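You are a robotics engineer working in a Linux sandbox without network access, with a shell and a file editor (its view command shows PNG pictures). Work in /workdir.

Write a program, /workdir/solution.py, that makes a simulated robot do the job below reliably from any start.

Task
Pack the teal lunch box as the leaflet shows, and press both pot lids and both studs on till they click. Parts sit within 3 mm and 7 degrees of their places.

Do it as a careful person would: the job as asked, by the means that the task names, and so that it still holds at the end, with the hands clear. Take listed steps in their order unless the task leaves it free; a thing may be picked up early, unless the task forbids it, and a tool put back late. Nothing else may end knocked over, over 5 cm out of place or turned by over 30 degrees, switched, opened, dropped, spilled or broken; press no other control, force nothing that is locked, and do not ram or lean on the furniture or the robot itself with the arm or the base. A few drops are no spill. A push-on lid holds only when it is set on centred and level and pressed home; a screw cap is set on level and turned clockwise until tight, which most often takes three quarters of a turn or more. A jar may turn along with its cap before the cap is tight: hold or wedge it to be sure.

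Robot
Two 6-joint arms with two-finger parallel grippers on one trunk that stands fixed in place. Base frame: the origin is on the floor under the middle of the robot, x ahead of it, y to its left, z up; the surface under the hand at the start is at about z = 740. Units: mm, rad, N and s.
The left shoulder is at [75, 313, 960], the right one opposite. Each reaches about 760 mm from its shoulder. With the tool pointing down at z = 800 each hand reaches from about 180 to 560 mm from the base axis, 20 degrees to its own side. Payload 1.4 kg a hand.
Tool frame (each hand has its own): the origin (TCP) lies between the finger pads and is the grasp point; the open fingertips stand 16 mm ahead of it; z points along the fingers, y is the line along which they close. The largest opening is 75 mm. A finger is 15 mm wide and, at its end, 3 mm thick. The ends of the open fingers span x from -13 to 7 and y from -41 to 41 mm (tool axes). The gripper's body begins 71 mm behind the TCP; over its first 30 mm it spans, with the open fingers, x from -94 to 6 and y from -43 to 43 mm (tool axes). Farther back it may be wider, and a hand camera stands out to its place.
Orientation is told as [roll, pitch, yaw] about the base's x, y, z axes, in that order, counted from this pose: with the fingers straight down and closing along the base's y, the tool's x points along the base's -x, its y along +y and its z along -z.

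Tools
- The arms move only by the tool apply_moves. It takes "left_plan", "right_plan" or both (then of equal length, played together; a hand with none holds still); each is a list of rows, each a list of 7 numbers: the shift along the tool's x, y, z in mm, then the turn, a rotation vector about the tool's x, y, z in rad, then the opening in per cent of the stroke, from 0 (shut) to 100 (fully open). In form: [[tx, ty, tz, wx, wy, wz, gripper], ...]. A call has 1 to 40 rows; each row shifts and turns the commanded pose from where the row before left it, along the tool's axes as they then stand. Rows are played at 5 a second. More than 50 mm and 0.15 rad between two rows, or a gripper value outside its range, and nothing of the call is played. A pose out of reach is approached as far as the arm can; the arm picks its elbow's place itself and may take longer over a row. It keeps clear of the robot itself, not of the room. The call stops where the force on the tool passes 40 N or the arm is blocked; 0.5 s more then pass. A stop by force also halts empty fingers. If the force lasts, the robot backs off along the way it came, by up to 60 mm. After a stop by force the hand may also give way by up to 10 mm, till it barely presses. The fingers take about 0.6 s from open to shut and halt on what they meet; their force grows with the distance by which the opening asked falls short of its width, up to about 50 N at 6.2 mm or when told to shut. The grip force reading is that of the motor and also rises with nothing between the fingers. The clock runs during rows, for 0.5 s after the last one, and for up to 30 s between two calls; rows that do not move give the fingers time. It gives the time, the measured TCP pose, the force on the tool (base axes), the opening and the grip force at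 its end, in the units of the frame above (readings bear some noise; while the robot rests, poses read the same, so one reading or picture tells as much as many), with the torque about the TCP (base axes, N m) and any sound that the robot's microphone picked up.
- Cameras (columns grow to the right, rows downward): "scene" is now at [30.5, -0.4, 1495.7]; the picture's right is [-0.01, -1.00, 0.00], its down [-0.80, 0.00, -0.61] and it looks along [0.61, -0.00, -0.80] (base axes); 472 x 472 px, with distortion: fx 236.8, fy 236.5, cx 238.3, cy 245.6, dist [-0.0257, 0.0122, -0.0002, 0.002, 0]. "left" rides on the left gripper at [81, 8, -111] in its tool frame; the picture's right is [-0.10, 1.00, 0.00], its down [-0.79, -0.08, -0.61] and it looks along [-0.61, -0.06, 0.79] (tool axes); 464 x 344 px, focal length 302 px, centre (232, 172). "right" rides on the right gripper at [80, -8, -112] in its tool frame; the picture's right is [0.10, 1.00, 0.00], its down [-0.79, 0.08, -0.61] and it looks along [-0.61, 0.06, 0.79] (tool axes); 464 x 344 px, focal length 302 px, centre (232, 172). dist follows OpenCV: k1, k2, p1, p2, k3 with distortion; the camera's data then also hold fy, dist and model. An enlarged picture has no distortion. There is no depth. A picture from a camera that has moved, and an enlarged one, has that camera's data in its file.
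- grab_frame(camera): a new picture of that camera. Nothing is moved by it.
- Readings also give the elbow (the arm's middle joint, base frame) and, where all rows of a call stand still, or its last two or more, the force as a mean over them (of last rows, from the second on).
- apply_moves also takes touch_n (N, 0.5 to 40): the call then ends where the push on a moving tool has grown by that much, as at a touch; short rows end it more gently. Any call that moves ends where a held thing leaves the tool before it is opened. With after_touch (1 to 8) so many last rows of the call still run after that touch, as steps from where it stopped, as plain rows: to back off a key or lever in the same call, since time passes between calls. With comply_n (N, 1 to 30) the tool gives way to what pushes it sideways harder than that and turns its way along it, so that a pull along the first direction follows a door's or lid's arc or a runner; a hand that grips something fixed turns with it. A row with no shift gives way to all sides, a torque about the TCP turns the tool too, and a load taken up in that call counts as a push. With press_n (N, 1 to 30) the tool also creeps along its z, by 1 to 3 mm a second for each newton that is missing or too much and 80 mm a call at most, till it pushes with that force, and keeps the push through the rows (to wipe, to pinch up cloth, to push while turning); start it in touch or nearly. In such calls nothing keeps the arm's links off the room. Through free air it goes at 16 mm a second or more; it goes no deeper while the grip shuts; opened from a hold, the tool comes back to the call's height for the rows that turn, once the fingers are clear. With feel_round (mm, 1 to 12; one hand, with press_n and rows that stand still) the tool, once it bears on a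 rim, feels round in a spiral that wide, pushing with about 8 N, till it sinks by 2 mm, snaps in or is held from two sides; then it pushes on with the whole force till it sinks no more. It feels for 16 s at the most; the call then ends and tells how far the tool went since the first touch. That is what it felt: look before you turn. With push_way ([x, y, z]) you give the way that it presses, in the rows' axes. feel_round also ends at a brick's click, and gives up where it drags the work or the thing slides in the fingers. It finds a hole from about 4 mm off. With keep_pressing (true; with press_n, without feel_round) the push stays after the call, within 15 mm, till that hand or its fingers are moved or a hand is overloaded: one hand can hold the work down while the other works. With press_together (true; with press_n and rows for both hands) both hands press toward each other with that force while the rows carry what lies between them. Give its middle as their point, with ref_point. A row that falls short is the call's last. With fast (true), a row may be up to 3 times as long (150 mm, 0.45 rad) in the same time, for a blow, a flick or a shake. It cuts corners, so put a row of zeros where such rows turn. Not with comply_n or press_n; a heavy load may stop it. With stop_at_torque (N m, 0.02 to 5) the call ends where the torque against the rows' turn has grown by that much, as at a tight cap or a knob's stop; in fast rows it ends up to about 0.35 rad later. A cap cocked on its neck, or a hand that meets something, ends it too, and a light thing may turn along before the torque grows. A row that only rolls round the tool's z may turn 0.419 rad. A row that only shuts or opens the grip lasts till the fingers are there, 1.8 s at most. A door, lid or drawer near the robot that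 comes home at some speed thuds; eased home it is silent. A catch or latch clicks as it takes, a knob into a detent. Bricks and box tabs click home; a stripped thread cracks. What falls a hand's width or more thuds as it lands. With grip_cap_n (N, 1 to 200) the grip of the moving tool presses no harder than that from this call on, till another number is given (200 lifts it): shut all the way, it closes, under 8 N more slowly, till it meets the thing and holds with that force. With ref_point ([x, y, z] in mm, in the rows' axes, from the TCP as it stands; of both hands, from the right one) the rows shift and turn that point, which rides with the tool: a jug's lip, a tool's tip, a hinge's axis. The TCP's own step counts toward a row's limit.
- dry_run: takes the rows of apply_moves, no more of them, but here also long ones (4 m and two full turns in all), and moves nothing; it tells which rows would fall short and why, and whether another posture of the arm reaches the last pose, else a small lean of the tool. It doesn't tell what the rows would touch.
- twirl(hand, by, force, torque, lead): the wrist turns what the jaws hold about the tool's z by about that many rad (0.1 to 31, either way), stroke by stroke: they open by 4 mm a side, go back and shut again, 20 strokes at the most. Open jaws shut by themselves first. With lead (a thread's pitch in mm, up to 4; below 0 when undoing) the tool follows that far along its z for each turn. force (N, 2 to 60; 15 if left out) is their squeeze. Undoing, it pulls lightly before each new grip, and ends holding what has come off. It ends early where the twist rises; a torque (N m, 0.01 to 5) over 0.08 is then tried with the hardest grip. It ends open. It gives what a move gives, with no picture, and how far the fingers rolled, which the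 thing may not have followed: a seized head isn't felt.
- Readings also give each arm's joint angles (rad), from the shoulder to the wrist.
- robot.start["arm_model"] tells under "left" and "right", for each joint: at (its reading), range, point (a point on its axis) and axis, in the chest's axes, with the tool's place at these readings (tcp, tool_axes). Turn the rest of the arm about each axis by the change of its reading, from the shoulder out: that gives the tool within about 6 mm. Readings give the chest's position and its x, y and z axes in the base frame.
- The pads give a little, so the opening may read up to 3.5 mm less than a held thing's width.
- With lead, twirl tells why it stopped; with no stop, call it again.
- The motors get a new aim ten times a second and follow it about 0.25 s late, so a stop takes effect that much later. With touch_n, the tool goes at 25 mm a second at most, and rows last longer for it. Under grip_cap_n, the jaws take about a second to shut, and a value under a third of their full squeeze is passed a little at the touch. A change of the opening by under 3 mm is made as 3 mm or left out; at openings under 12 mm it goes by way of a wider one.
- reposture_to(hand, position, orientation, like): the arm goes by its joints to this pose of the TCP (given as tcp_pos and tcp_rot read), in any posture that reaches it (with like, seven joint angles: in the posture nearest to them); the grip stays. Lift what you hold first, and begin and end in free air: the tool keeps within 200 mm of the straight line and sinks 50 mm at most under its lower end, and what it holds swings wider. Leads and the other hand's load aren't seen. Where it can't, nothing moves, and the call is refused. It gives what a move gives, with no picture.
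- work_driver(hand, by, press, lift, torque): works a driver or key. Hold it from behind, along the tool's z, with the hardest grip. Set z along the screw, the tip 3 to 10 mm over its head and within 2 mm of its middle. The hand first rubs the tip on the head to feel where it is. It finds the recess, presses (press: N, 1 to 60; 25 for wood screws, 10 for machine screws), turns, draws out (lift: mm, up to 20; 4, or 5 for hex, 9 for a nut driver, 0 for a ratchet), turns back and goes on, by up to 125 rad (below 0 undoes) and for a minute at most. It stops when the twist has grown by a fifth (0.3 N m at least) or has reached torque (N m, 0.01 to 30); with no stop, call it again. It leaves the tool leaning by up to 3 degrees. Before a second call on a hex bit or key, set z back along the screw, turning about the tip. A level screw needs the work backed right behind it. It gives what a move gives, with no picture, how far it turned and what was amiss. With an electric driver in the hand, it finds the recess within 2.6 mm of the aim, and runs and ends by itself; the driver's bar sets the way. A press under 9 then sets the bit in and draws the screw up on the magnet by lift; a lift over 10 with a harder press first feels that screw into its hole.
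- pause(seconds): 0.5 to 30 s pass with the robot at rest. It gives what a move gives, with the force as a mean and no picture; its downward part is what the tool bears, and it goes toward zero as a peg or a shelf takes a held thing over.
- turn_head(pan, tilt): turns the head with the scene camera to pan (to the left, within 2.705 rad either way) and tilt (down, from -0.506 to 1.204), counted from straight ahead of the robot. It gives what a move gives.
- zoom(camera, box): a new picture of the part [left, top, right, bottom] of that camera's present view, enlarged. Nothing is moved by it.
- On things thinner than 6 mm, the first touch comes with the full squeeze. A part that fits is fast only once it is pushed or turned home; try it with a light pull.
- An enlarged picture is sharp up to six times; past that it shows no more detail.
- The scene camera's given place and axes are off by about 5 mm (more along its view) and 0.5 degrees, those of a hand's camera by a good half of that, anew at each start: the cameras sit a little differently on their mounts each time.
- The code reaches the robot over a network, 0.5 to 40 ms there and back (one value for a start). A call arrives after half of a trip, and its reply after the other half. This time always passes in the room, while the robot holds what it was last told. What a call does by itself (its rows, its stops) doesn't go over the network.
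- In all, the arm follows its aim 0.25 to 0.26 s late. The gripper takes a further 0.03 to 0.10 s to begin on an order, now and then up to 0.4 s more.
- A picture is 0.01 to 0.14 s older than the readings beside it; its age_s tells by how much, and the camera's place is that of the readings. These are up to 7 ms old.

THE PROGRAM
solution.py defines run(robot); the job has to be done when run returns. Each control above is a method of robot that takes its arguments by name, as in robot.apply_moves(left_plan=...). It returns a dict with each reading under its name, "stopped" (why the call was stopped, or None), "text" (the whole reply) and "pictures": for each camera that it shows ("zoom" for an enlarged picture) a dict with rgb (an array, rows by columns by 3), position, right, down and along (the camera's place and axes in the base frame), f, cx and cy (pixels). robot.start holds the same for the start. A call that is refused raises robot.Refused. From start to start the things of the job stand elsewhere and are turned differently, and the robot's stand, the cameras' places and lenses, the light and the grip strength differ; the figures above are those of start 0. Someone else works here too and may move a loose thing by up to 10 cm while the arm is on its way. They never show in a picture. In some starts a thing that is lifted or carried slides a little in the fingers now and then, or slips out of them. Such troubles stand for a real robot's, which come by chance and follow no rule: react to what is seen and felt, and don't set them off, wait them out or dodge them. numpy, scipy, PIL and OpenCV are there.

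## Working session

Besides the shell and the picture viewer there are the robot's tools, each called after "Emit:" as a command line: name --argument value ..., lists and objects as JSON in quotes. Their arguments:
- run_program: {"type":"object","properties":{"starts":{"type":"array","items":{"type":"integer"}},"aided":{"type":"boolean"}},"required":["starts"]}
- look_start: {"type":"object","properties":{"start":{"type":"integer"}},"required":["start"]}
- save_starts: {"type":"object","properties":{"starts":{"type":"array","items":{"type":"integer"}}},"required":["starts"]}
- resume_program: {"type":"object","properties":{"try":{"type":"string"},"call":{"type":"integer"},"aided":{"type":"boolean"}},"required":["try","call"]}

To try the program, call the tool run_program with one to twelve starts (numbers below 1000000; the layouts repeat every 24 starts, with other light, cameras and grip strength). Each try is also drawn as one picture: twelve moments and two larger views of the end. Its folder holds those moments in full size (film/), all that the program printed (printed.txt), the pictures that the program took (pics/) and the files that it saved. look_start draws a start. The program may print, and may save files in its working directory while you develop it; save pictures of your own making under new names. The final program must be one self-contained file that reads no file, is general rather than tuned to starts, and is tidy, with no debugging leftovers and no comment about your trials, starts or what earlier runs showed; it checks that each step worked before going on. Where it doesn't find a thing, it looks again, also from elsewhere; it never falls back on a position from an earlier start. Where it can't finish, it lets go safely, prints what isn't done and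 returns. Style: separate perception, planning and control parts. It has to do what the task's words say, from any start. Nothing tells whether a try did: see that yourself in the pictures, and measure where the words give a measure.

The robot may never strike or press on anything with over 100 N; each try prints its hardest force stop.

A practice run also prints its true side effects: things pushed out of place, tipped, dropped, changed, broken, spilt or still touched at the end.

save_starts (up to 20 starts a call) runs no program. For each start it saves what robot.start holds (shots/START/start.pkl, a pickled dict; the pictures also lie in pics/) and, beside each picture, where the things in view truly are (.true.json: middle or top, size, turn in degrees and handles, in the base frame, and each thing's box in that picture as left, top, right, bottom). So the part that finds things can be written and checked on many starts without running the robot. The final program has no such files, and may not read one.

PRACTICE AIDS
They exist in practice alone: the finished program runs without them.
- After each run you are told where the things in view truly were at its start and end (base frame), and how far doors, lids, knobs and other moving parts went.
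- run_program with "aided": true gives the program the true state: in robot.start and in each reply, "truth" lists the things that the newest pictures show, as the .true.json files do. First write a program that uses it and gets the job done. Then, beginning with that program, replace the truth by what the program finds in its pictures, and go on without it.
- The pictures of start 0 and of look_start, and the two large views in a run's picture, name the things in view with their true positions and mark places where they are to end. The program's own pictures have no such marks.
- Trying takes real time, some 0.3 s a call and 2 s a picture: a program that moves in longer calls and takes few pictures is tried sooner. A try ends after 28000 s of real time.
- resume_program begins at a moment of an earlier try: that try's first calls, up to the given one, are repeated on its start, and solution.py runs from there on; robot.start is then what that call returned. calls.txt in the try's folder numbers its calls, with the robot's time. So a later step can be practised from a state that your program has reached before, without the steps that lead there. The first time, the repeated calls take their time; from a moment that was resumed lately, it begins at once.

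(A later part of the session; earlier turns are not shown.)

```bash
cd /workdir; cat src/g_plan.py
```

```text
# ----------------------------------------------------------------------------------------------
# Planning: grasps, stopovers, routes and viewpoints
# ----------------------------------------------------------------------------------------------

OPEN_TO_TAKE, OPEN_TO_RETAKE, OPEN_TO_LEAVE = 8.0, 2.5, 1.0  # the least room for the fingers beyond the thing's width
PASSING, BACK_OFF = 12.0, 100.0  # when a thing changes hands: the same room, and how far a hand draws back


def finger_points():
    """Points through both fingers: x, y beyond the opening, z, the side, and how far out in the finger (0 to 1)."""
    points = []
    for z in (16, 13, 10, 6, 2, -2, -6, -10, -15, -21, -28, -35, -42, -50):
        x0, x1, y0, y1 = (np.interp(-z, -FINGER[:, 0], column) for column in FINGER.T[1:])
        for x in np.linspace(x0, x1, 2 + int((x1 - x0) / (4.5 if z > -20 else 12))):
            points += [(x, side * (y0 + out * (y1 - y0)), z, side, out) for out in (0, 0.5, 1) for side in (-1, 1)]
    return np.float32(points)


FINGER_POINTS = finger_points()
BODY_POINTS = np.vstack([surface_points(PALM, 22), surface_points(CAMERA, 22), WRIST], dtype=np.float32)


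def swept_fingers(widths, openings):
    """For each grip, points through the room that the fingers sweep from the opening to the width."""
    widths, openings = np.float32(widths)[:, None], np.float32(openings)[:, None]
    points = np.tile(FINGER_POINTS[:, :3], (len(widths), 1, 1))
    points[..., 1] += FINGER_POINTS[:, 3] * (widths + FINGER_POINTS[:, 4] * (openings - widths)) / 2
    return points


HAND_POINTS = np.vstack([swept_fingers([0], [STROKE])[0], BODY_POINTS])


def carried(poses, points):
    """The points in each of the poses."""
    poses = np.float32(poses)
    return points @ poses[:, :3, :3].transpose(0, 2, 1) + poses[:, None, :3, 3]


def crowding(terrain, tools, widths, spare):
    """A cost for tool poses that grows as the hand comes near anything, and is infinite if it touches."""
    swept = swept_fingers(widths, np.minimum(widths + spare, STROKE))
    tight, near, wide = terrain.clearance(carried(tools, swept), (0, 1, 2))
    body, = terrain.clearance(carried(tools, BODY_POINTS))
    cost = 0.12 * np.clip(4 - tight, 0, 5) + 1.2 * (near < -0.3) + 0.4 * (wide < -0.3) + 0.04 * np.clip(20 - body, 0, 20)
    return np.where((tight > -0.3) & (body > 4), cost + 2.0 * (wide < -20) * (spare > OPEN_TO_LEAVE), np.inf)


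@dataclass(eq=False)
class Grasps:
    """Ways to hold a kind of thing, as the tool's poses in its axes; its symmetries give the rest."""
    poses: np.ndarray
    widths: np.ndarray
    costs: np.ndarray


def pinch_offsets(half):
    """Where the pads may bear on a face that reaches so far from its middle."""
    if half < 12:
        offsets = [0, max(8.5 - half, half - 5), max(10 - half, half - 5), max(half - 3.5, 0)]
    else:
        offsets = [0, half - 5, half - 10, half - 15] + ([12, 40] if half > 60 else [])
    return {way * offset for offset in offsets for way in (-1, 1)}


@cache
def grasps_of(kind):
    halves, axes, found = np.array(kind.size) / 2, np.eye(3), []
    tip = np.array([(x, 0, z - PINCH) for z, *xs in FINGER[:5, :3] for x in xs])
    for closing in {2: (0, 1, 2), 4: (0, 2), ROUND: (0,)}[kind.sides]:
        across = [k for k in range(3) if k != closing]
        offsets = [pinch_offsets(halves[k]) if kind.sides != ROUND or k == 2 else {0.0} for k in across]
        for angle in np.radians(np.arange(0, 360, 7.5)) if kind.size[closing] < STROKE - 6 else ():
            along = np.cos(angle) * axes[across[0]] + np.sin(angle) * axes[across[1]]
            R = np.array([np.cross(axes[closing], along), axes[closing], along]).T
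            for pinch in np.array(list(itertools.product(*offsets))) @ axes[across]:
                margins = np.maximum(halves - np.abs(pinch), 0)[across]
                bite = (halves - ((pinch + tip @ R.T) * np.sign(pinch)).min(axis=0))[across].min()
                if (pinch * along).max() < 0.01 and bite > 1.3 and (np.count_nonzero(pinch) < 2 or margins.min() > 9
                                                                    or halves.max() > 60):
                    depth = min(margins.min(), 14) + 16 - PINCH
                    edge_on = kind.size[closing] < 6  # the camera cannot tell how a plate sits that is held by its faces
                    found.append((pose(R, pinch) @ shift(0, 0, -PINCH), kind.size[closing],
                                  0.07 * (21 - depth) + 4.0 * edge_on))
    poses, widths, costs = map(np.array, zip(*found))
    hand = np.concatenate([swept_fingers(widths + 10, widths + 10)[:, ::3], np.tile(BODY_POINTS, (len(widths), 1, 1))], 1)
    points, free = carried(poses, hand), np.ones(len(poses), bool)
    for solid, _ in kind.solids:
        low, high = solid.corners.min(axis=0) - 1, solid.corners.max(axis=0) + 1
        free &= ~((points > low) & (points < high)).all(axis=2).any(axis=1)
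    return Grasps(poses[free], widths[free], costs[free])


def held(thing):
    """The one grasp in which a thing is held."""
    return Grasps(inverse(thing.grip)[None], np.array([thing.width]), np.zeros(1))


def askew(tools, skew, swing):
    """Tool poses turned about the pads for more reach, so that these meet a thing's faces at an angle.

    Skew tips the pads, and the thing will tip to meet them; swing turns them about the upright.
    """
    pads = tools @ shift(0, 0, PINCH) @ spin(EX, skew)
    pads[..., :3, :3] = turn(EZ * np.radians(swing)) @ pads[..., :3, :3]
    return pads @ shift(0, 0, -PINCH)


def tipped(thing, tool, grip):
    """The tool shifted so that a thing in skewed pads can tip over its foot to meet them."""
    pinch = apply(tool, PINCH * EZ)
    foot = np.r_[pinch[:2], apply(thing.pose, thing.kind.corners)[:, 2].min()]
    return shift(*(foot - apply(tool @ grip @ inverse(thing.pose), foot)) * (1, 1, 0)) @ tool


def room_between(width, tools, widths):
    """The room left between a hand at an opening and the other hand, in each of its poses in the first one's axes."""
    tips = carried(tools, swept_fingers(widths, widths + PASSING + 2)[:, ::2])
    body, room = carried(tools, BODY_POINTS), np.full(len(tools), np.inf)
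    pieces = [np.vstack(pair) for pair in zip(fingers(width), fingers(width + PASSING))]
    for solid, margin in [(Solid(piece), 0) for piece in pieces] + [(Solid(piece), 12) for piece in (PALM, CAMERA, WRIST)]:
        room = np.min([room, solid.distance(tips).min(axis=1) - margin, solid.distance(body).min(axis=1) - 12], axis=0)
    return room


def leaning_tools(outward):
    """Turns of the tool, and their leans in degrees, in which it points down and that way."""
    leans, yaws = np.mgrid[0:51:5, 0:360:15].reshape(2, -1)
    return np.array([spin(np.cross(outward, EZ), lean) @ spin(EZ, yaw) @ pose(DOWN)
                     for lean, yaw in zip(leans, yaws)]), leans


def descent(worth, tolls, starts):
    """On a grid, the cheapest path from any of the starts, with tolls on the way, to a cell that is worth stopping in."""
    steps = np.linalg.norm(np.mgrid[-1:2, -1:2], axis=0) * 0.4
    for _ in range(100):
        worth = np.minimum(worth, grey_erosion(worth, structure=-steps) + tolls)
    path = [min(map(tuple, starts), key=lambda cell: worth[cell])]
    while True:
        row, column = path[-1]
        near = worth[row - 1:row + 2, column - 1:column + 2] + steps
        if not near.min() < worth[row, column]:
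        path.append(tuple(np.add(np.unravel_index(near.argmin(), (3, 3)), (row - 1, column - 1))))


def strain(mount, tools, middle):
    """A cost for tool poses that grows with the lean, the weight's lever and nearness to the arm's limits."""
    cost, down = np.full(len(tools), np.inf), np.flatnonzero(tools[:, 2, 2] < -np.cos(np.radians(62)))
    tools = tools[down]
    ease = np.minimum(mount.ease(tools), mount.ease(raised(tools, 70)) + 0.4)
    arm = np.linalg.norm((tools[:, :2, 3] + PINCH * tools[:, :2, 2] - middle[:2]), axis=1)
    lean = np.arccos(np.clip(-tools[:, 2, 2], 0, 1))
    cost[down] = np.where(ease > 0, 1.5 * (1 - np.minimum(ease, 1)) ** 2 + 0.8 * lean ** 2 + 0.025 * arm, np.inf)
    return cost


@dataclass(eq=False)
class Leg:
    """One carry: the hand, its pose in the thing's axes, and whether it goes right to the goal."""
    hand: str
    grasp: np.ndarray
    width: float
    cost: float
    direct: bool = False
    skew: float = 0.0
    swing: float = 0.0
    offer: np.ndarray = None  # the pose of the other tool, if that hands the thing over

    @property
    def spare(self):
        return 0.4 * abs(self.skew) + 0.6 * abs(self.swing)

    def tool(self, T):
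        """Where the tool takes the thing in that pose."""
        return askew(T @ self.grasp, self.skew, self.swing)


class Planner:
    LEG_COST, HANDOVER_COST, FAILURE_COST = 3.0, 9.0, 1.5
    SLANTS = sorted(itertools.product(range(-24, 25, 4), (0,)), key=np.linalg.norm) + [
        (skew, swing * way) for swing in (10, 20, 28, 34, 40) for skew in (0, 4, -4, 8, -8, 14, -14) for way in (-1, 1)]
    OFFERS = np.array([pose(R) for R in Rotation.random(3000, random_state=0).as_matrix()])
    COLUMNS = [cylinder(80, (TABLE, 1250), centre=(60, y)) for y in (-300, 300)]  # the arms' bases
    BOUNDS = [block((-60, 166), both(1700), (TABLE, 918)), block((775, 900), both(1700), (TABLE, 1100))]  # robot, wall
    CLEARANCE = 20.0  # under the hand and its load on the way

    def __init__(self, world, mounts):
        self.world, self.mounts = world, mounts
        self.failures, self.failed_handovers = [], 0  # failures: the tool's poses in which taking or putting went wrong

    def terrain(self, but=None, columns=True):
        return self.world.terrain(but, [COUNTER + self.world.middle, *self.BOUNDS, *self.COLUMNS * columns])

    def rate(self, kind, T, terrain, spare, grasps=None, hands=HANDS, slant=(0, 0)):
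        """For a thing in a pose: the cost of each grasp, by hand, symmetry and grasp."""
        grasps = grasps or grasps_of(kind)
        tools = askew(((T @ kind.symmetries)[:, None] @ grasps.poses).reshape(-1, 4, 4), *slant)
        costs = np.array([strain(self.mounts[hand], tools, T[:3, 3]) for hand in hands])
        for failure in self.failures:
            unlike = np.sum(((tools - failure)[:, :3] / (0.4, 0.4, 0.4, 20)) ** 2, axis=(1, 2))
            costs += self.FAILURE_COST * np.exp(-unlike)
        widths, useful = np.tile(grasps.widths, len(kind.symmetries)), np.flatnonzero(np.isfinite(costs).any(axis=0))
        for part in np.array_split(useful, 1 + len(useful) // 300):
            costs[:, part] += crowding(terrain, tools[part], widths[part], spare)
        return costs.reshape(len(hands), len(kind.symmetries), -1)

    def first_leg(self, thing, goal):
        """The first carry of the cheapest way to the goal, with changes of grip on the table or in the air; or None."""
        roomy = self.first_leg_with(OPEN_TO_TAKE, thing, goal)
        if roomy is not None and roomy.cost < 2 * self.LEG_COST:
            return roomy
        tight = self.first_leg_with(OPEN_TO_RETAKE, thing, goal)
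        return roomy if tight is None or (roomy is not None and roomy.cost < tight.cost + self.LEG_COST) else tight

    def first_leg_with(self, spare, thing, goal):
        kind, terrain, grasps = thing.kind, self.terrain(but=thing), grasps_of(thing.kind)
        direct, slants, taking = self.rate(kind, goal, terrain, OPEN_TO_LEAVE).min(axis=1), [], []
        for skew, swing in self.SLANTS:
            size, toll = abs(skew) + abs(swing), 0.15 * abs(skew) + 0.4 * abs(swing)
            if not taking or (np.min(taking, axis=(0, 2)) + direct.clip(0, 10)).min() > 2.0 + 0.1 * size + toll:
                costs = self.rate(kind, thing.pose, terrain, spare + 0.4 * size, slant=(skew, swing))
                taking.append(costs + grasps.costs * (1 + size / 3) + toll)
                slants.append((skew, swing))
        taking = np.array(taking)
        start = taking.min(axis=(0, 2))
        total = start + direct
        if total.min() > start.min() + self.LEG_COST + 1:
            onward = self.ways_on(thing, terrain, direct)[0]
            total = start + onward
            for hand, grasp in np.array(np.unravel_index(start.argsort(axis=None)[:40], start.shape)).T:
                passed = self.handover(HANDS[hand], thing, grasps.poses[grasp], grasps.widths[grasp], onward,
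                                       total.min() - start[hand, grasp] if np.isfinite(start[hand, grasp]) else 0)
                if passed is not None:
                    total[hand, grasp] = start[hand, grasp] + passed.cost
        if not np.isfinite(total.min()):
            return None
        hand, grasp = np.unravel_index(total.argmin(), total.shape)
        slant, symmetry = np.unravel_index(taking[:, hand, :, grasp].argmin(), (len(slants), len(kind.symmetries)))
        return Leg(HANDS[hand], kind.symmetries[symmetry] @ grasps.poses[grasp], grasps.widths[grasp], total.min(),
                   total.min() >= (start + direct)[hand, grasp], *slants[slant])

    def ways_on(self, thing, terrain, direct):
        """The cost of the rest of the way, with up to two stopovers: for each hand and grasp, and from each stopover."""
        poses, costs = self.stopovers(thing, terrain)
        flat = costs.reshape(len(poses), direct.size)
        taking = flat + np.tile(grasps_of(thing.kind).costs, len(HANDS)) + self.LEG_COST
        onward = direct.ravel()
        for _ in range(2):
            rest = (taking + onward).min(axis=1)
            onward = np.minimum(onward, (flat + rest[:, None]).min(axis=0, initial=np.inf))
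        return onward.reshape(direct.shape), rest

    def change_of_grip(self, hand, thing, goal):
        """The best way on for a held thing: a free spot to put it on, and a handover if that is better. Or None."""
        terrain = self.terrain()
        onward, rest = self.ways_on(thing, terrain, self.rate(thing.kind, goal, terrain, OPEN_TO_LEAVE).min(axis=1))
        poses, costs = self.stopovers(thing, terrain, held(thing), [hand])
        costs = costs.ravel() + np.minimum(rest, 100)
        best = costs.min(initial=np.inf)
        return (poses[costs.argmin()] if np.isfinite(best) else None,
                self.handover(hand, thing, inverse(thing.grip), thing.width, onward, best))

    def handover(self, hand, thing, grasp, width, onward, limit):
        """The best leg that begins with the other hand taking a thing from this one, if it costs less than the limit."""
        taker, kind, grasps, best = 1 - HANDS.index(hand), thing.kind, grasps_of(thing.kind), None
        tools = (inverse(grasp) @ kind.symmetries)[:, None] @ grasps.poses
        toll = self.HANDOVER_COST + self.LEG_COST * self.failed_handovers
        costs = np.where(tools[..., 2, 2] < -0.15, toll + grasps.costs + onward[taker], np.inf)
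        order = np.array(np.unravel_index(costs.argsort(axis=None), costs.shape))[:, :(costs < limit).sum()]
        for symmetries, picks in np.array_split(order[:, :1200], 8, axis=1) if thing.may_tip else ():
            if len(picks) and costs[symmetries[0], picks[0]] < limit:
                room = room_between(width, tools[symmetries, picks], grasps.widths[picks])
                rated = np.where(room > 2.5, costs[symmetries, picks] + 0.1 * np.clip(10 - room, 0, 10) ** 2, np.inf)
                for k in rated.argsort()[:8]:
                    if rated[k] < limit and (offer := self.offer(hand, tools[symmetries[k], picks[k]])) is not None:
                        best, limit = Leg(HANDS[taker], kind.symmetries[symmetries[k]] @ grasps.poses[picks[k]],
                                          grasps.widths[picks[k]], rated[k], offer=offer), rated[k]
        return best

    def offer(self, hand, other):
        """A pose of a tool in free air for which the other tool can be at that pose from it; or None."""
        giving = shift(400, 0, 970) @ self.OFFERS
        worth = np.full(len(giving), np.inf)
        for name, tools in zip((hand, HANDS[1 - HANDS.index(hand)]), (giving, giving @ other)):
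            mount, inward = self.mounts[name], tools[:, 1, 2] * (-1 if name == "left" else 1)
            worth = np.min([worth, mount.ease(tools), mount.ease(tools @ shift(0, 0, -BACK_OFF)), 3 * (inward - 0.4),
                            3 * (0.45 - tools[:, 2, 2])], axis=0)
        return giving[worth.argmax()] if worth.max() > 0.3 else None

    def stopovers(self, thing, terrain, grasps=None, hands=HANDS):
        """Poses on free spots of the table, and the cost of each grasp there by hand."""
        kind, grasps, poses, costs = thing.kind, grasps or grasps_of(thing.kind), [], []
        spots, bare = self.free_spots(terrain, kind.radius), Terrain()
        for rest in kind.rests if thing.may_tip else kind.rests[:1]:
            tools = (rest @ kind.symmetries)[:, None] @ grasps.poses
            symmetry, grasp = np.nonzero(tools[..., 2, 2] < -np.cos(np.radians(58)))
            tools, rest = tools[symmetry, grasp] @ np.eye(4), kind.standing(rest, TABLE)
            tight = crowding(bare, shift(450, 0, rest[2, 3]) @ tools, grasps.widths[grasp], OPEN_TO_TAKE)
            tools, grasp, tight = (a[np.isfinite(tight)] for a in (tools, grasp, tight))
            upright_round = kind.sides == ROUND and abs(rest[2, 2]) > 0.5
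            for spot, yaw in itertools.product(spots, range(0, 1 if upright_round else 360, 30)):
                T = shift(*spot, 0) @ spin(EZ, yaw)
                placed, cost = raised(T @ tools, rest[2, 3]), np.full((len(hands), len(grasps.costs)), np.inf)
                for row, hand in zip(cost, hands):
                    each = strain(self.mounts[hand], placed, T[:3, 3]) + tight + 0.15 / kind.steadiness(rest)
                    useful = np.flatnonzero(np.isfinite(each))
                    blocked = terrain.clearance(carried(placed[useful], BODY_POINTS[::3]))[0] < 12
                    np.minimum.at(row, grasp[useful[~blocked]], each[useful[~blocked]])
                poses.append(T @ rest)
                costs.append(cost)
        return poses, np.float32(costs).reshape(len(poses), len(hands), len(grasps.costs))

    def free_spots(self, terrain, radius):
        """Up to three places on the bare table, apart from each other, with the most room about them."""
        room = cv2.distanceTransform(np.uint8(terrain.maps[-1] < TABLE + 1), cv2.DIST_L2, 3)
        grid = [np.array([x, y]) for x in range(250, 420, 10) for y in np.arange(-380, 381, 10) + self.world.middle[1]]
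        spots = []

        def worth(spot):
            space = room[tuple(np.int32(spot - Terrain.CORNER))] - radius
            return min(space, 50) - 0.04 * abs(spot[1]) - 0.05 * abs(spot[0] - 330) if space > 8 else -np.inf

        for spot in sorted(grid, key=worth, reverse=True):
            if len(spots) < 3 and worth(spot) > -np.inf and all(np.linalg.norm(spot - s) > 110 for s in spots):
                spots.append(spot)
        return spots

    def put_down(self, hand, thing, goal):
        """The goal in that turn among a held thing's symmetries which suits the hand best, or None."""
        costs = self.rate(thing.kind, goal, self.terrain(), OPEN_TO_LEAVE, held(thing), [hand]).ravel()
        return goal @ thing.kind.symmetries[costs.argmin()] if np.isfinite(costs.min()) else None

    def anyhow(self, thing):
        """The pose in which a held thing meets a free spot of the table when the tool points down."""
        spot = next(iter(self.free_spots(self.terrain(), thing.kind.radius)), (300, self.world.middle[1]))
        T = shift(*spot, TABLE + 17) @ pose(DOWN) @ thing.grip
        return max(T, thing.kind.standing(T, TABLE), key=lambda T: T[2, 3])

    def towing(self, thing):
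        """How to draw a flat thing nearer with the shut fingers on its top: a hand and its poses on the way; or None."""
        T, terrain, cell = thing.pose, self.terrain(but=thing), 4
        (thickness, width, length), along = sorted(thing.kind.size), T[:3, np.argmax(thing.kind.size)]
        hand, level = HANDS[int(T[1, 3] < 0)], self.world.ground(T[:3, 3])
        mount, corners = self.mounts[hand], apply(T, thing.kind.corners)
        if np.ptp(corners[:, 2]) > 25 or thickness > 16:
            return None
        places = np.moveaxis(np.mgrid[:Terrain.SHAPE[0]:cell, :Terrain.SHAPE[1]:cell], 0, -1) + Terrain.CORNER
        free = np.abs(terrain.maps[0, ::cell, ::cell] - level) < 1
        free &= (places[..., 0] < 755) & (np.abs(places[..., 1] - self.world.middle[1]) < 520)
        lack = np.maximum(width / 2 + 12 - cell * distance_transform_edt(free), 0)
        reach = np.maximum(np.linalg.norm(places - mount.kinematics.base[:2], axis=2), 420)
        heads = T[:3, 3] + np.outer((-1, 1), along) * (length - 0.8 * width) / 2 * (length > 2 * width)
        path = descent(reach + 3 * lack, 0.005 * lack ** 2 + 1000 * (lack > 18), np.int32((heads[:, :2] - Terrain.CORNER) / cell + 0.5))
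        path = gaussian_filter1d(places[tuple(path.T)], 3.0, axis=0, mode="nearest")
        path = np.c_[path, np.full(len(path), level + thickness)][::3]
        turns, leans = leaning_tools(unit((path.mean(axis=0) - mount.kinematics.base) * (1, 1, 0)))
        tools = np.array([shift(*point) @ turns @ shift(0, 0, -FINGER[0, 0]) for point in path])
        flat = tools.reshape(-1, 4, 4)
        tips, body = (terrain.clearance(carried(flat, points), (k,))[0]
                      for points, k in ((swept_fingers([0], [0])[0], 0), (BODY_POINTS, -1)))
        ease = np.minimum(mount.ease(flat), mount.ease(raised(flat, 40)) + 0.2)
        counts = np.cumprod(((ease > 0.2) & (tips > -2) & (body > 6)).reshape(len(path), -1), axis=0).sum(axis=0)
        best = (counts - leans / 20 + np.minimum(body, 20).reshape(len(path), -1).min(axis=0) / 100).argmax()
        return (hand, tools[:counts[best], best]) if counts[best] > 2 else None

    def opening(self, tool, width, thing, least):
        """The widest useful opening of the fingers about a thing that keeps them off its neighbours."""
        openings = np.minimum(width + np.array([22, 18, 14, 11, 8, 6, 4]).clip(least), STROKE)
        swept = carried(np.tile(tool, (len(openings), 1, 1)), swept_fingers(np.full(len(openings), width), openings))
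        tight, near = self.terrain(but=thing).clearance(swept, (0, 1))
        free = np.flatnonzero(near > min(tight[-1], 1.0) - 1.0)
        return openings[free[0] if len(free) else -1]

    def route(self, hand, start, goal, load=None):
        """Stretches of poses that lead low but clear from start to above the goal: up, over by the joints, down."""
        mount, terrain = self.mounts[hand], self.terrain(columns=False)
        points = [HAND_POINTS]
        if load is not None:
            points += [np.float32(apply(load.grip, load.kind.skin))]
        points = np.vstack(points)

        def lifts(poses):
            return np.maximum(self.CLEARANCE - terrain.clearance(carried(poses, points))[0], 0)

        first, last = (within_reach(mount, raised(T, lift)) for T, lift in zip((start, goal), lifts([start, goal])))
        a, b, best = mount.joints(first), mount.joints(last), None
        shares = np.linspace(0, 1, 3 + int(np.abs(b - a).max() / 0.03))
        for bulge in (0, 0.3, 0.6, 1.0):
            inward = bulge * (HOME - (a + b) / 2) * (0, 1, 1, 1, 1, 0)
            poses = np.array([mount.tool(a + (b - a) * s + 4 * s * (1 - s) * inward) for s in shares])
            poses = poses if load is None else kept_level(mount, poses, shares)
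            needed = maximum_filter1d(lifts(poses), 5)
            poses[:, 2, 3] += arch(shares, needed)
            worth = min(mount.ease(poses).min(), -0.1) - needed.max() / 1000 - bulge / 20
            if best is None or worth > best[0]:
                best = worth, poses
            if worth > -0.2:
                break
        return [[best[1][0]], list(best[1]), [last]]

    def lookouts(self):
        """Points to look at in order to see the whole table."""
        return [np.array([x, self.world.middle[1] + y, TABLE]) for y in (420, 140, -140, -420) for x in (250, 430, 610)]

    def viewpoint(self, hand, point, distance, roll, across):
        """A free tool pose from which the hand's camera looks at a point, best square to a direction; or None."""
        mount, poses, costs = self.mounts[hand], [], []
        for yaw, lean, farther in itertools.product(range(-180, 180, 15), range(-45, 46, 15), (1, 1.25, 1.5)):
            T = spin(EZ, yaw) @ spin(EY, -lean) @ pose(DOWN)
            sight = unit(T[:3, :3] @ (-0.45, 0, 0.89))
            poses.append(pose(T[:3, :3], point - distance * farther * sight - T[:3, :3] @ mount.eye[:3, 3]))
            costs.append(abs(lean) / 50 + 3 * farther + 9 * abs(sight @ across))
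        poses = np.array(poses)
        clearance, = self.terrain().clearance(carried(poses, HAND_POINTS))
        eyes = carried(poses, mount.eye[None, :3, 3])[:, 0]
        costs = costs + np.abs(mount.kinematics.joints(poses)[:, 5] - roll)
        costs[(mount.ease(poses) < 0.4) | (clearance < 55) | (eyes[:, 0] < min(point[0], 200))] = np.inf
        return poses[costs.argmin()] if np.isfinite(costs.min()) else None


def within_reach(mount, T):
    """T, drawn a little towards the arm's base if it is too far for the arm."""
    inward = unit((mount.kinematics.base - T[:3, 3]) * (1, 1, 0))
    return next((near for step in range(0, 25, 3) if mount.ease(near := shift(*inward * step) @ T) > -0.1), T)


def arch(xs, heights):
    """The lowest line over the heights that never dips."""
    points = np.c_[np.r_[xs, xs[0], xs[-1]], np.r_[heights, -1, -1]]
    top = np.sort([k for k in ConvexHull(points).vertices if k < len(xs)])
    return np.interp(xs, xs[top], heights[top])


def kept_level(mount, poses, shares):
    """The poses turned so that a load tips no more on the way than it must, if the arm can follow that."""
    level = poses.copy()
    for T, share in zip(level, shares):
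        up = unit((1 - share) * poses[0, 2, :3] + share * poses[-1, 2, :3])
        T[:3, :3] = turn_onto(T[:3, :3] @ up, EZ) @ T[:3, :3]
    return level if mount.ease(level).min() > min(mount.ease(poses).min(), 0.1) - 0.1 else poses
```

```bash
cd /workdir; cat src/i_job.py src/h_arm.py
```

```text
# ----------------------------------------------------------------------------------------------
# Control: the job, step by step
# ----------------------------------------------------------------------------------------------

class Job:
    ATTEMPTS = 12  # for any one step

    def __init__(self, robot):
        self.robot, self.world = robot, World()
        self.arms = {hand: Arm(robot, hand) for hand in HANDS}
        self.eyes = Eyes(robot, self.world)
        self.planner = Planner(self.world, {hand: arm.mount for hand, arm in self.arms.items()})
        self.done = {}  # seat: the thing that is in it
        self.leeway = dict.fromkeys(LEAFLET, 1.8)  # mm, for a part that nothing guides; it grows with each try

    def do(self):
        """Tells whether all seats were filled; either way the hands end empty and clear."""
        finished = (self.persist(self.prepare) and all(self.persist(self.fill, seat) for seat in CONTENTS)
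                    and self.persist(self.review) and all(self.persist(self.fill, seat) for seat in LEAFLET))
        self.persist(self.retire)
        return finished

    def persist(self, step, *arguments):
        """Repeat a step till it tells that it has worked."""
        troubled = False
        for _ in range(self.ATTEMPTS):
            try:
                if troubled:
                    self.recover()
                troubled = False
                if step(*arguments):
                    return True
            except Trouble as trouble:
                print(f"Trying again: {trouble}")
                troubled = True
        return False

    def recover(self):
        """Get both hands clear of all things, and empty unless they are seen to hold their load; then look anew."""
        for arm in self.arms.values():
            if arm.load is None and not arm.opening:
                arm.open(arm.width + 10)
            self.rise(arm)
            if arm.load is not None and (arm.dropped or arm.width < min(3.0, arm.load.width - 4)):
                arm.load.lose(arm.pose)
                arm.load = None
            if arm.load is not None and arm.load not in self.eyes.look(arm):
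                self.put_aside(arm)
        self.survey()

    def retire(self):
        for arm in self.arms.values():
            if arm.load is not None:
                self.put_aside(arm)
        self.clear()
        return True

    # Getting about

    def travel(self, arm, goal):
        """Bring the hand above a pose, clear of all things."""
        if arm.load is None:
            arm.opening = STROKE
        arm.move(*self.planner.route(arm.hand, arm.pose, goal, arm.load), rest=1)

    def rise(self, arm):
        arm.move(self.planner.route(arm.hand, arm.pose, arm.pose, arm.load)[0], stride=18)

    def clear(self, but=None):
        for arm in self.arms.values():
            if arm is not but and gap(arm.pose, arm.park)[0] > 60:
                self.travel(arm, arm.park)

    def use(self, hand):
        self.clear(but=self.arms[hand])
        return self.arms[hand]

    def use_nearer(self, point):
        return self.use("left" if point[1] > 0 else "right")

    # Looking

    def prepare(self):
        """Find the things, and learn the arms' errors from the box. Tells whether that stood still meanwhile."""
        box = self.world.box
        self.world.forget()
        for arm in self.arms.values():
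            arm.mount.forget()
        self.eyes.face_table()
        self.survey()
        before = box.pose
        if before is None or not all(self.calibrate(self.use(hand)) for hand in reversed(HANDS)):
            return False
        self.survey()
        if box.pose is None or np.any(np.array(gap(box.pose, before)) > (6.0, 3.0)):
            return False
        self.scout(self.world.things)
        return True

    def calibrate(self, arm):
        """Tells whether the hand has seen the box from several sides."""
        views = (self.regard(arm, self.world.box.pose[:3, 3], 250, roll, gauge=True) for roll in (0.0, 1.2, -1.2))
        return sum(self.world.box in seen for seen in views) >= 2

    def survey(self):
        self.clear()
        self.eyes.survey()

    def regard(self, arm, point, distance, roll=0.0, across=(0, 0, 0), gauge=False):
        """Look at a point with a hand's camera. Gives the known things that are seen."""
        viewpoint = self.planner.viewpoint(arm.hand, point, distance, roll, across)
        if viewpoint is None:
            return set()
        self.travel(arm, viewpoint)
        return self.eyes.look(arm, gauge)

    def scout(self, things):
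        """Search the table with the hands' cameras while any of the things is lost."""
        spots = [thing.spot for thing in things if thing.pose is None and thing.spot is not None]
        for point in spots + self.planner.lookouts():
            if any(thing.pose is None for thing in things):
                self.regard(self.use_nearer(point), point, 280)
                Search(self.world, self.eyes.last).find(self.world.lost())

    def find(self, thing, hints):
        """Look for a thing that the last picture did not bear out: in that picture, then from elsewhere."""
        thing.lose(hints[0].pose)
        Search(self.world, self.eyes.last, hints=hints).find([thing])
        if thing.pose is None:
            self.regard(self.use_nearer(thing.spot), thing.spot, 260)
            Search(self.world, self.eyes.last, hints=hints).find([thing])
        if thing.pose is not None:
            self.eyes.missed.discard(thing)

    def review(self):
        """Look at the loose food once more, and count it as not yet packed till it is found to sit right."""
        for seat in [seat for seat in self.done if not seat.entry]:
            self.world.unpack(self.done.pop(seat))
            self.allow(seat)
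        self.clear()
        self.eyes.inspect(self.world.box)
        for thing in [thing for thing, fit in self.eyes.fits.items() if thing.kind.soft and fit.quality < 0.35]:
            self.find(thing, [Guess(thing.pose, LYING_LEVEL, 0.15)])
        return True

    def watch(self, arm, *things):
        """Look, and make sure that the load and those things are seen, and that nothing has gone from its place."""
        seen = self.eyes.look(arm)
        self.eyes.missed |= set(things) - seen - self.eyes.unclear
        if arm.load not in seen:
            raise Trouble(f"the {arm.load} is not seen in the fingers")
        if self.eyes.missed:
            raise Trouble(f"the {next(iter(self.eyes.missed))} is not where it was")

    # Filling a seat

    def goal(self, seat):
        if self.world.box.pose is None:
            raise Trouble("the lunch box is not found")
        return self.world.box.pose @ (seat.pose if seat.base is None else self.done[seat.base].packed @ seat.pose)

    def fill(self, seat):
        """Bring a part one leg nearer to a seat. Tells whether one is in it."""
        if not self.filled(seat):
            self.carry(seat)
        return self.filled(seat)

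    def filled(self, seat):
        for thing in self.world.loose(seat.kind):
            if seat not in self.done and (thing.clicked if seat.snap else self.sits(thing, seat)):
                thing.pose = thing.pose if self.sits(thing, seat) else self.goal(seat)
                self.world.pack(thing)
                self.done[seat], self.eyes.unclear, self.planner.failures = thing, set(), []
        return seat in self.done

    def sits(self, thing, seat):
        if thing.pose is None:
            return False
        distance, angle = gap(thing.pose, thing.kind.likest(self.goal(seat), thing.pose))
        return distance < (4.0 if seat.entry else self.leeway[seat]) and angle < 5.0

    def allow(self, seat):
        self.leeway[seat] = min(self.leeway[seat] + 0.2, 2.8)

    def carry(self, seat):
        arm, direct = next((arm for arm in self.arms.values() if arm.load is not None), None), True
        if arm is None:
            thing, leg = self.choose(seat)
            arm, direct = self.use(leg.hand), leg.direct and not (seat.snap and abs(leg.skew) > 8)
            if not self.take(arm, thing, leg):
                return
        turned = self.planner.put_down(arm.hand, arm.load, self.goal(seat)) if direct else None
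        if turned is None or not self.put_in(arm, seat, turned):
            spot, handover = self.planner.change_of_grip(arm.hand, arm.load, self.goal(seat))
            if handover is None:
                self.set_down(arm, spot)
            else:
                self.hand_over(arm, handover)

    def choose(self, seat):
        """The part that is best taken for a seat, and how."""
        free = self.world.loose(seat.kind)
        if self.eyes.missed or any(thing.pose is None for thing in free):
            self.survey()
        if all(thing.pose is None for thing in free):
            self.scout(free[:1])
        legs = [(thing, self.planner.first_leg(thing, self.goal(seat))) for thing in free if thing.pose is not None]
        legs = [(thing, leg) for thing, leg in legs if leg is not None]
        if not legs:
            self.allow(seat)
            raise Trouble(f"no {seat} is found that can be taken")
        return min(legs, key=lambda item: item[1].cost)

    def take(self, arm, thing, leg):
        """Pick a thing up; but not if, from near by, it lies otherwise than was planned for."""
        planned = thing.pose
        self.travel(arm, leg.tool(planned))
        if thing not in self.eyes.look(arm) | self.eyes.unclear:
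            self.planner.failures.append(leg.tool(planned))
            self.find(thing, [Guess(planned, LYING_LEVEL, 0.15)])
            if thing.pose is not None and max(gap(thing.pose, thing.kind.likest(planned, thing.pose))) < 6:
                self.eyes.unclear.add(thing)
            return False
        if self.eyes.missed or max(gap(thing.pose, planned)) > 10 or self.eyes.reconsider(thing):
            return False
        target = leg.tool(thing.pose)
        arm.opening = self.planner.opening(target, leg.width + leg.spare, thing, least=6)
        self.planner.failures.append(target)  # till it has worked
        thing.handled = True
        arm.settle(within_reach(arm.mount, raised(target, arm.height(target) - 8)), 2.0)
        self.seize(arm, thing, leg)
        up = (arm.pose @ thing.grip @ inverse(thing.pose))[:3, 2]
        arm.move([shift(*12 * up) @ arm.pose], stride=6)
        self.rise(arm)
        self.planner.failures.pop()
        self.watch(arm)
        return True

    def seize(self, arm, thing, leg):
        """From just short of a thing, bring the fingers about it and shut them."""
        target = leg.tool(thing.pose)
        arm.move([target], stride=12)
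        arm.settle(target, 1.5)
        if apply(thing.pose, thing.kind.corners)[:, 2].max() < self.world.ground(thing.pose[:3, 3]) + 6:
            arm.move([raised(target, -5)], stride=3, free=False)  # a plate lies so low that the tips must touch down
        lag = nudged(np.eye(4), difference(inverse(target) @ arm.pose, np.eye(4)) * (1, 0, 1, 0, 1, 0))
        arm.shut(thing.kind.squeeze)
        swing = leg.swing * np.clip((arm.width + 1.5 - leg.width) / (leg.spare + 1e-6), 0, 1)  # as much as is left
        grip = inverse(askew(thing.pose @ leg.grasp, 0, swing) @ lag) @ thing.pose
        if leg.skew:
            arm.move([tipped(thing, arm.pose, grip)], stride=4, free=False)
        if not leg.width - (15 if thing.kind.soft else 5.5) < arm.width < leg.width + 3 + leg.spare:
            raise Trouble(f"the fingers did not close on the {thing}")
        aslant = thing.kind is DIVIDER or slant(thing.pose) > 2 or leg.spare > 0
        thing.grip, thing.spread, thing.width, arm.load = grip, HELD + TURNED * aslant, leg.width, thing

    def hand_over(self, giver, leg):
        """Pass the load to the other hand, in the air."""
        thing, taker = giver.load, self.arms[leg.hand]
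        self.travel(giver, leg.offer)
        self.watch(giver)
        grip, taken_from = thing.grip, thing.pose
        self.travel(taker, giver.pose @ grip @ leg.grasp @ shift(0, 0, -BACK_OFF))
        thing.pose, thing.spread, thing.grip = giver.pose @ grip, OFFERED, None
        try:
            for distance in (55, 25):
                taker.settle(thing.pose @ leg.grasp @ shift(0, 0, -distance), 2.0)
                if thing not in self.eyes.look(taker, partner=giver):
                    raise Trouble(f"the {thing} is not seen by the hand that is to take it")
            taker.open(leg.width + PASSING + 2)
            self.seize(taker, thing, leg)
        finally:
            keeper, other = (giver, taker) if taker.load is None else (taker, giver)
            if keeper is giver:
                thing.grip, thing.spread = grip, HELD + TURNED
                self.planner.failed_handovers += 1
            thing.pose, other.load = taken_from, None
            other.open(max(other.opening, other.width + PASSING))
            other.move([other.pose @ shift(0, 0, -BACK_OFF)], stride=12)
        self.clear(but=taker)
        self.watch(taker)

    def put_aside(self, arm):
        self.set_down(arm, self.planner.change_of_grip(arm.hand, arm.load, arm.load.pose)[0])

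    def set_down(self, arm, spot):
        """Put the load on a free spot of the table; with none that suits it, as it comes."""
        spot = None if spot is None else self.planner.put_down(arm.hand, arm.load, spot)
        spot = self.planner.anyhow(arm.load) if spot is None else spot
        self.travel(arm, spot @ inverse(arm.load.grip))
        self.eyes.look(arm)
        target = spot @ inverse(arm.load.grip)
        arm.settle(raised(target, 8), 2.0)
        arm.move([raised(target, 0.5)], stride=4, free=False)
        self.let_go(arm, spot[2, 3])

    def put_in(self, arm, seat, turned):
        """Bring the load into its seat and let it go. Tells whether it went in."""
        thing, above = arm.load, seat.entry + 5 if seat.entry else 36

        def target(height=0.0):
            return raised(thing.kind.likest(self.goal(seat), turned) @ inverse(thing.grip), height)

        self.travel(arm, turned @ inverse(thing.grip))
        self.watch(arm, self.world.box)
        arm.settle(target(arm.height(target()) - 6), 2.0)
        for scatter in (1.0, 1.5, 2.0):
            arm.move([target(above)], stride=12)
            self.watch(arm)
            arm.settle(target(above), 1.5)
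            if arm.insert(target(seat.snap), seat.entry - seat.snap, scatter) if seat.entry else self.place(arm, target):
                thing.clicked = seat.snap > 0 and arm.press(target())
                self.allow(seat)
                self.let_go(arm, self.goal(seat)[2, 3])
                return True
            thing.spread = HELD + TURNED
        self.planner.failures.append(target())
        self.rise(arm)
        return False

    def place(self, arm, target):
        """Lower a load with room about it to its target, by sight. Tells whether it is down."""
        arm.move([target(1.5)], stride=8, free=False)
        if arm.height(target()) > 6.5:
            return False
        for tolerance in (0.8, 0.9, 1.0, 1.2, 1.5):
            self.eyes.look(arm, grip=False)
            if arm.miss(target(1.5), 0.2) < tolerance:
                break
            arm.hop(target(1.5), free=arm.height(target()) > 1.0)
        return True

    def let_go(self, arm, level):
        """Open the fingers, rise, and see how the thing lies; its origin should be at that level."""
        thing = arm.load
        left_at = arm.pose @ thing.grip
        resting = raised(levelled(left_at), level - left_at[2, 3])
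        thing.pose, thing.spread, thing.grip, arm.load = resting, LET_GO, None, None
        arm.open(self.planner.opening(arm.pose, thing.width, thing, least=4))
        self.rise(arm)
        if thing.kind is ICE_PACK:  # end on, as the head sees it, a raised end does not show
            seen = thing in self.regard(arm, resting[:3, 3], 230, across=resting[:3, 0])
            seen = seen and self.eyes.fits[thing].quality > 0.65
        else:
            self.clear()
            seen = thing in self.eyes.inspect(thing)
        if not seen and not thing.clicked:
            self.find(thing, [Guess(resting, LYING_LEVEL, 0.15), Guess(left_at, LYING_ANYHOW, 0.05)])


def run(robot):
    job = Job(robot)
    if not job.do():
        print("Not done:", ", ".join(str(seat) for seat in LEAFLET if seat not in job.done))


# ----------------------------------------------------------------------------------------------
# Control: one arm
# ----------------------------------------------------------------------------------------------

class Trouble(Exception):
    """A step went otherwise than planned."""


class Arm:
    """Moves one tool to true poses."""

    STILL = np.zeros(6)
    ASIDES = np.array([(0, 0, 0), (0.7, 0.9, 0), (-0.7, -0.9, 0), (-0.9, 0.6, 0.6), (0.9, -0.6, -0.6),
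                       (0, 1.8, 0), (0, -1.8, 0)])  # mm along the load's x and y, and degrees about the upright

    def __init__(self, robot, hand):
        self.robot, self.hand, self.load, self.opening = robot, hand, None, STROKE
        self.clicked = self.dropped = False  # since the fingers were shut
        self.note(robot.start)
        self.aim, self.doubt = self.reading, 1.0  # the commanded pose, and its variance over that of the arm's lag
        self.given_eye = inverse(self.reading) @ given_pose(robot.start["pictures"][hand])
        self.mount = ArmMount(hand, self.given_eye)
        side = 1 if hand == "left" else -1
        self.park = shift(190, 520 * side, 1020) @ spin(EZ, 35 * side) @ pose(DOWN)

    def note(self, reply):
        R = Rotation.from_euler("xyz", reply[self.hand + "_tcp_rot"]).as_matrix()
        self.reading, self.width = pose(R @ DOWN, reply[self.hand + "_tcp_pos"]), reply[self.hand + "_gripper_width"]
        self.force = reply[self.hand + "_ft_force"]
        self.clicked |= any(sound in str(reply.get("heard")) for sound in ("snap", "click"))
        self.dropped |= "left the tool" in str(reply.get("stopped"))

    @property
    def pose(self):
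        return self.mount.tool(self.mount.kinematics.joints(self.reading))

    @property
    def gape(self):
        """How far the fingers are apart; the pads give a little on what they hold."""
        return self.width + (self.load is not None)

    def play(self, steps, free=False, **options):
        """Run steps of the tool at the present opening. In free air, the readings tell where the aim lies."""
        for first in range(0, len(steps), 40):
            rows = [[*map(float, step), float(100 * self.opening / STROKE)] for step in steps[first:first + 40]]
            try:
                reply = self.robot.apply_moves(**{self.hand + "_plan": rows}, **options)
            except self.robot.Refused as refusal:
                raise Trouble(f"a move was refused: {refusal}") from refusal
            self.note(reply)
            for row in rows:
                self.aim = self.aim @ nudged(np.eye(4), np.array(row[:6]))
            if reply["stopped"] or gap(self.aim, self.reading)[0] > (15 if free else 70):
                self.aim, self.doubt = self.reading, 9.0
            elif free:
                gain = self.doubt / (self.doubt + 1)
                self.aim, self.doubt = between(self.aim, self.reading, gain), gain + 0.15
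            if reply["stopped"] and not options:
                raise Trouble(f"the {self.hand} arm was stopped: {reply['stopped']}")
            if "out of reach" in reply["text"]:
                self.aim, self.doubt = self.reading, 9.0
                raise Trouble(f"the {self.hand} arm does not reach there")
        return reply

    def move(self, *stretches, stride=45.0, rest=0, free=True):
        """Pass through stretches of poses, each in even rows of at most stride mm."""
        path = [self.aim]
        for stretch in stretches:
            poses = path[-1:] + [self.mount.reading(T) for T in stretch]
            lengths = [max(gap(A, B)[0] / stride, gap(A, B)[1] / 7.5) + 1e-6 for A, B in itertools.pairwise(poses)]
            run = np.r_[0, np.cumsum(lengths)]
            if run[-1] > 0.05 or stretch is stretches[-1]:
                marks = np.linspace(0, run[-1], 1 + int(np.ceil(run[-1])))[1:]
                for index in np.interp(marks, run, np.arange(len(poses))):
                    before = min(int(index), len(poses) - 2)
                    path.append(between(poses[before], poses[before + 1], index - before))
        steps = [difference(inverse(A) @ B, np.eye(4)) for A, B in itertools.pairwise(path)]
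        return self.play(steps + [self.STILL] * rest, free)

    def lowest(self, T):
        """The points of the load, or else of the pads, that are lowest with the tool at T."""
        if self.load is None:
            return np.array([(x, y * self.gape, PINCH) for x in (-10, 10) for y in (-0.5, 0.5)])
        points = apply(self.load.grip, self.load.kind.corners)
        heights = apply(T, points)[:, 2]
        return points[heights < heights.min() + 4]

    def lag(self, T):
        """Where the lowest points are, from where T has them."""
        points = self.lowest(T)
        return apply(self.pose, points) - apply(T, points)

    def miss(self, T, height_counts=0.5):
        return np.linalg.norm(self.lag(T) * (1, 1, height_counts), axis=1).max()

    def height(self, T):
        return self.lag(T)[:, 2].mean()

    def settle(self, T, tolerance, stride=25.0):
        """Go straight to a pose, and correct until the readings are within the tolerance."""
        for _ in range(4):
            if self.miss(T) < tolerance:
                break
            self.move([T], stride=stride)

    def hop(self, T, free=True):
        """Come down on a near pose from above: the joints stick on a short way, and after they have borne a push."""
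        self.move([raised(T, 9)], [T], stride=8, free=free)

    def lower(self, T, level, entry):
        """Go down from a level over T, in short steps about the entry. Tells whether the load got well in."""
        while level > -1 and self.height(T) < level + (5.5 if self.force[2] > 3 else 9):
            step = min(11 if level < entry - 10 and self.height(T) < level + 3 else 4, level + 2)
            level -= step
            self.move([raised(T, level)], stride=step / 1.9, free=False)
        return self.height(T) < max(3.5, 0.37 * entry)

    def insert(self, T, entry, scatter):
        """Lower a close-fitting load to T; where it lands on an edge, try a little aside. Tells whether it is down."""
        for count, (x, y, yaw) in enumerate(self.ASIDES * (scatter, scatter, 1)):
            middle = T @ self.load.grip
            aside = nudged(middle, np.r_[middle[:3, :2] @ (x, y), 0, 0, np.radians(yaw)]) @ inverse(self.load.grip)
            level = self.height(T)
            if level < entry - 9:  # jammed part way in
                break
            for hops in range(2 * (count > 0)):
                if not hops or self.miss(raised(aside, level), 0.0) > 1.3:
                    self.hop(raised(aside, level + 4))
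            if self.lower(aside, level, entry):
                return True
        return False

    def open(self, opening):
        """Open the fingers; where walls halt them, give way again, lest they stay wedged there."""
        self.opening = min(opening, STROKE)
        self.play([self.STILL])
        if self.width < self.opening - 0.8:
            self.opening = min(self.opening - 3.1, self.width - 0.3)
            self.play([self.STILL])

    def shut(self, squeeze):
        self.opening, self.clicked, self.dropped = 0.0, False, False
        self.play([self.STILL], grip_cap_n=squeeze)
        self.play([self.STILL])

    def press(self, T):
        """Bear down below T, harder step by step, till something clicks; then ease off. Tells whether it clicked."""
        with contextlib.suppress(Trouble):  # a stop by force ends the push
            for depth in (*range(4, 24, 4), *range(26, 60, 6)):
                if not self.clicked and self.force[2] < 30:
                    self.move([raised(T, -depth)], stride=2 + depth // 24, free=False)
        self.move([raised(T, max(self.height(T), 0) + 0.5)], stride=8, free=False)
        return self.clicked
```

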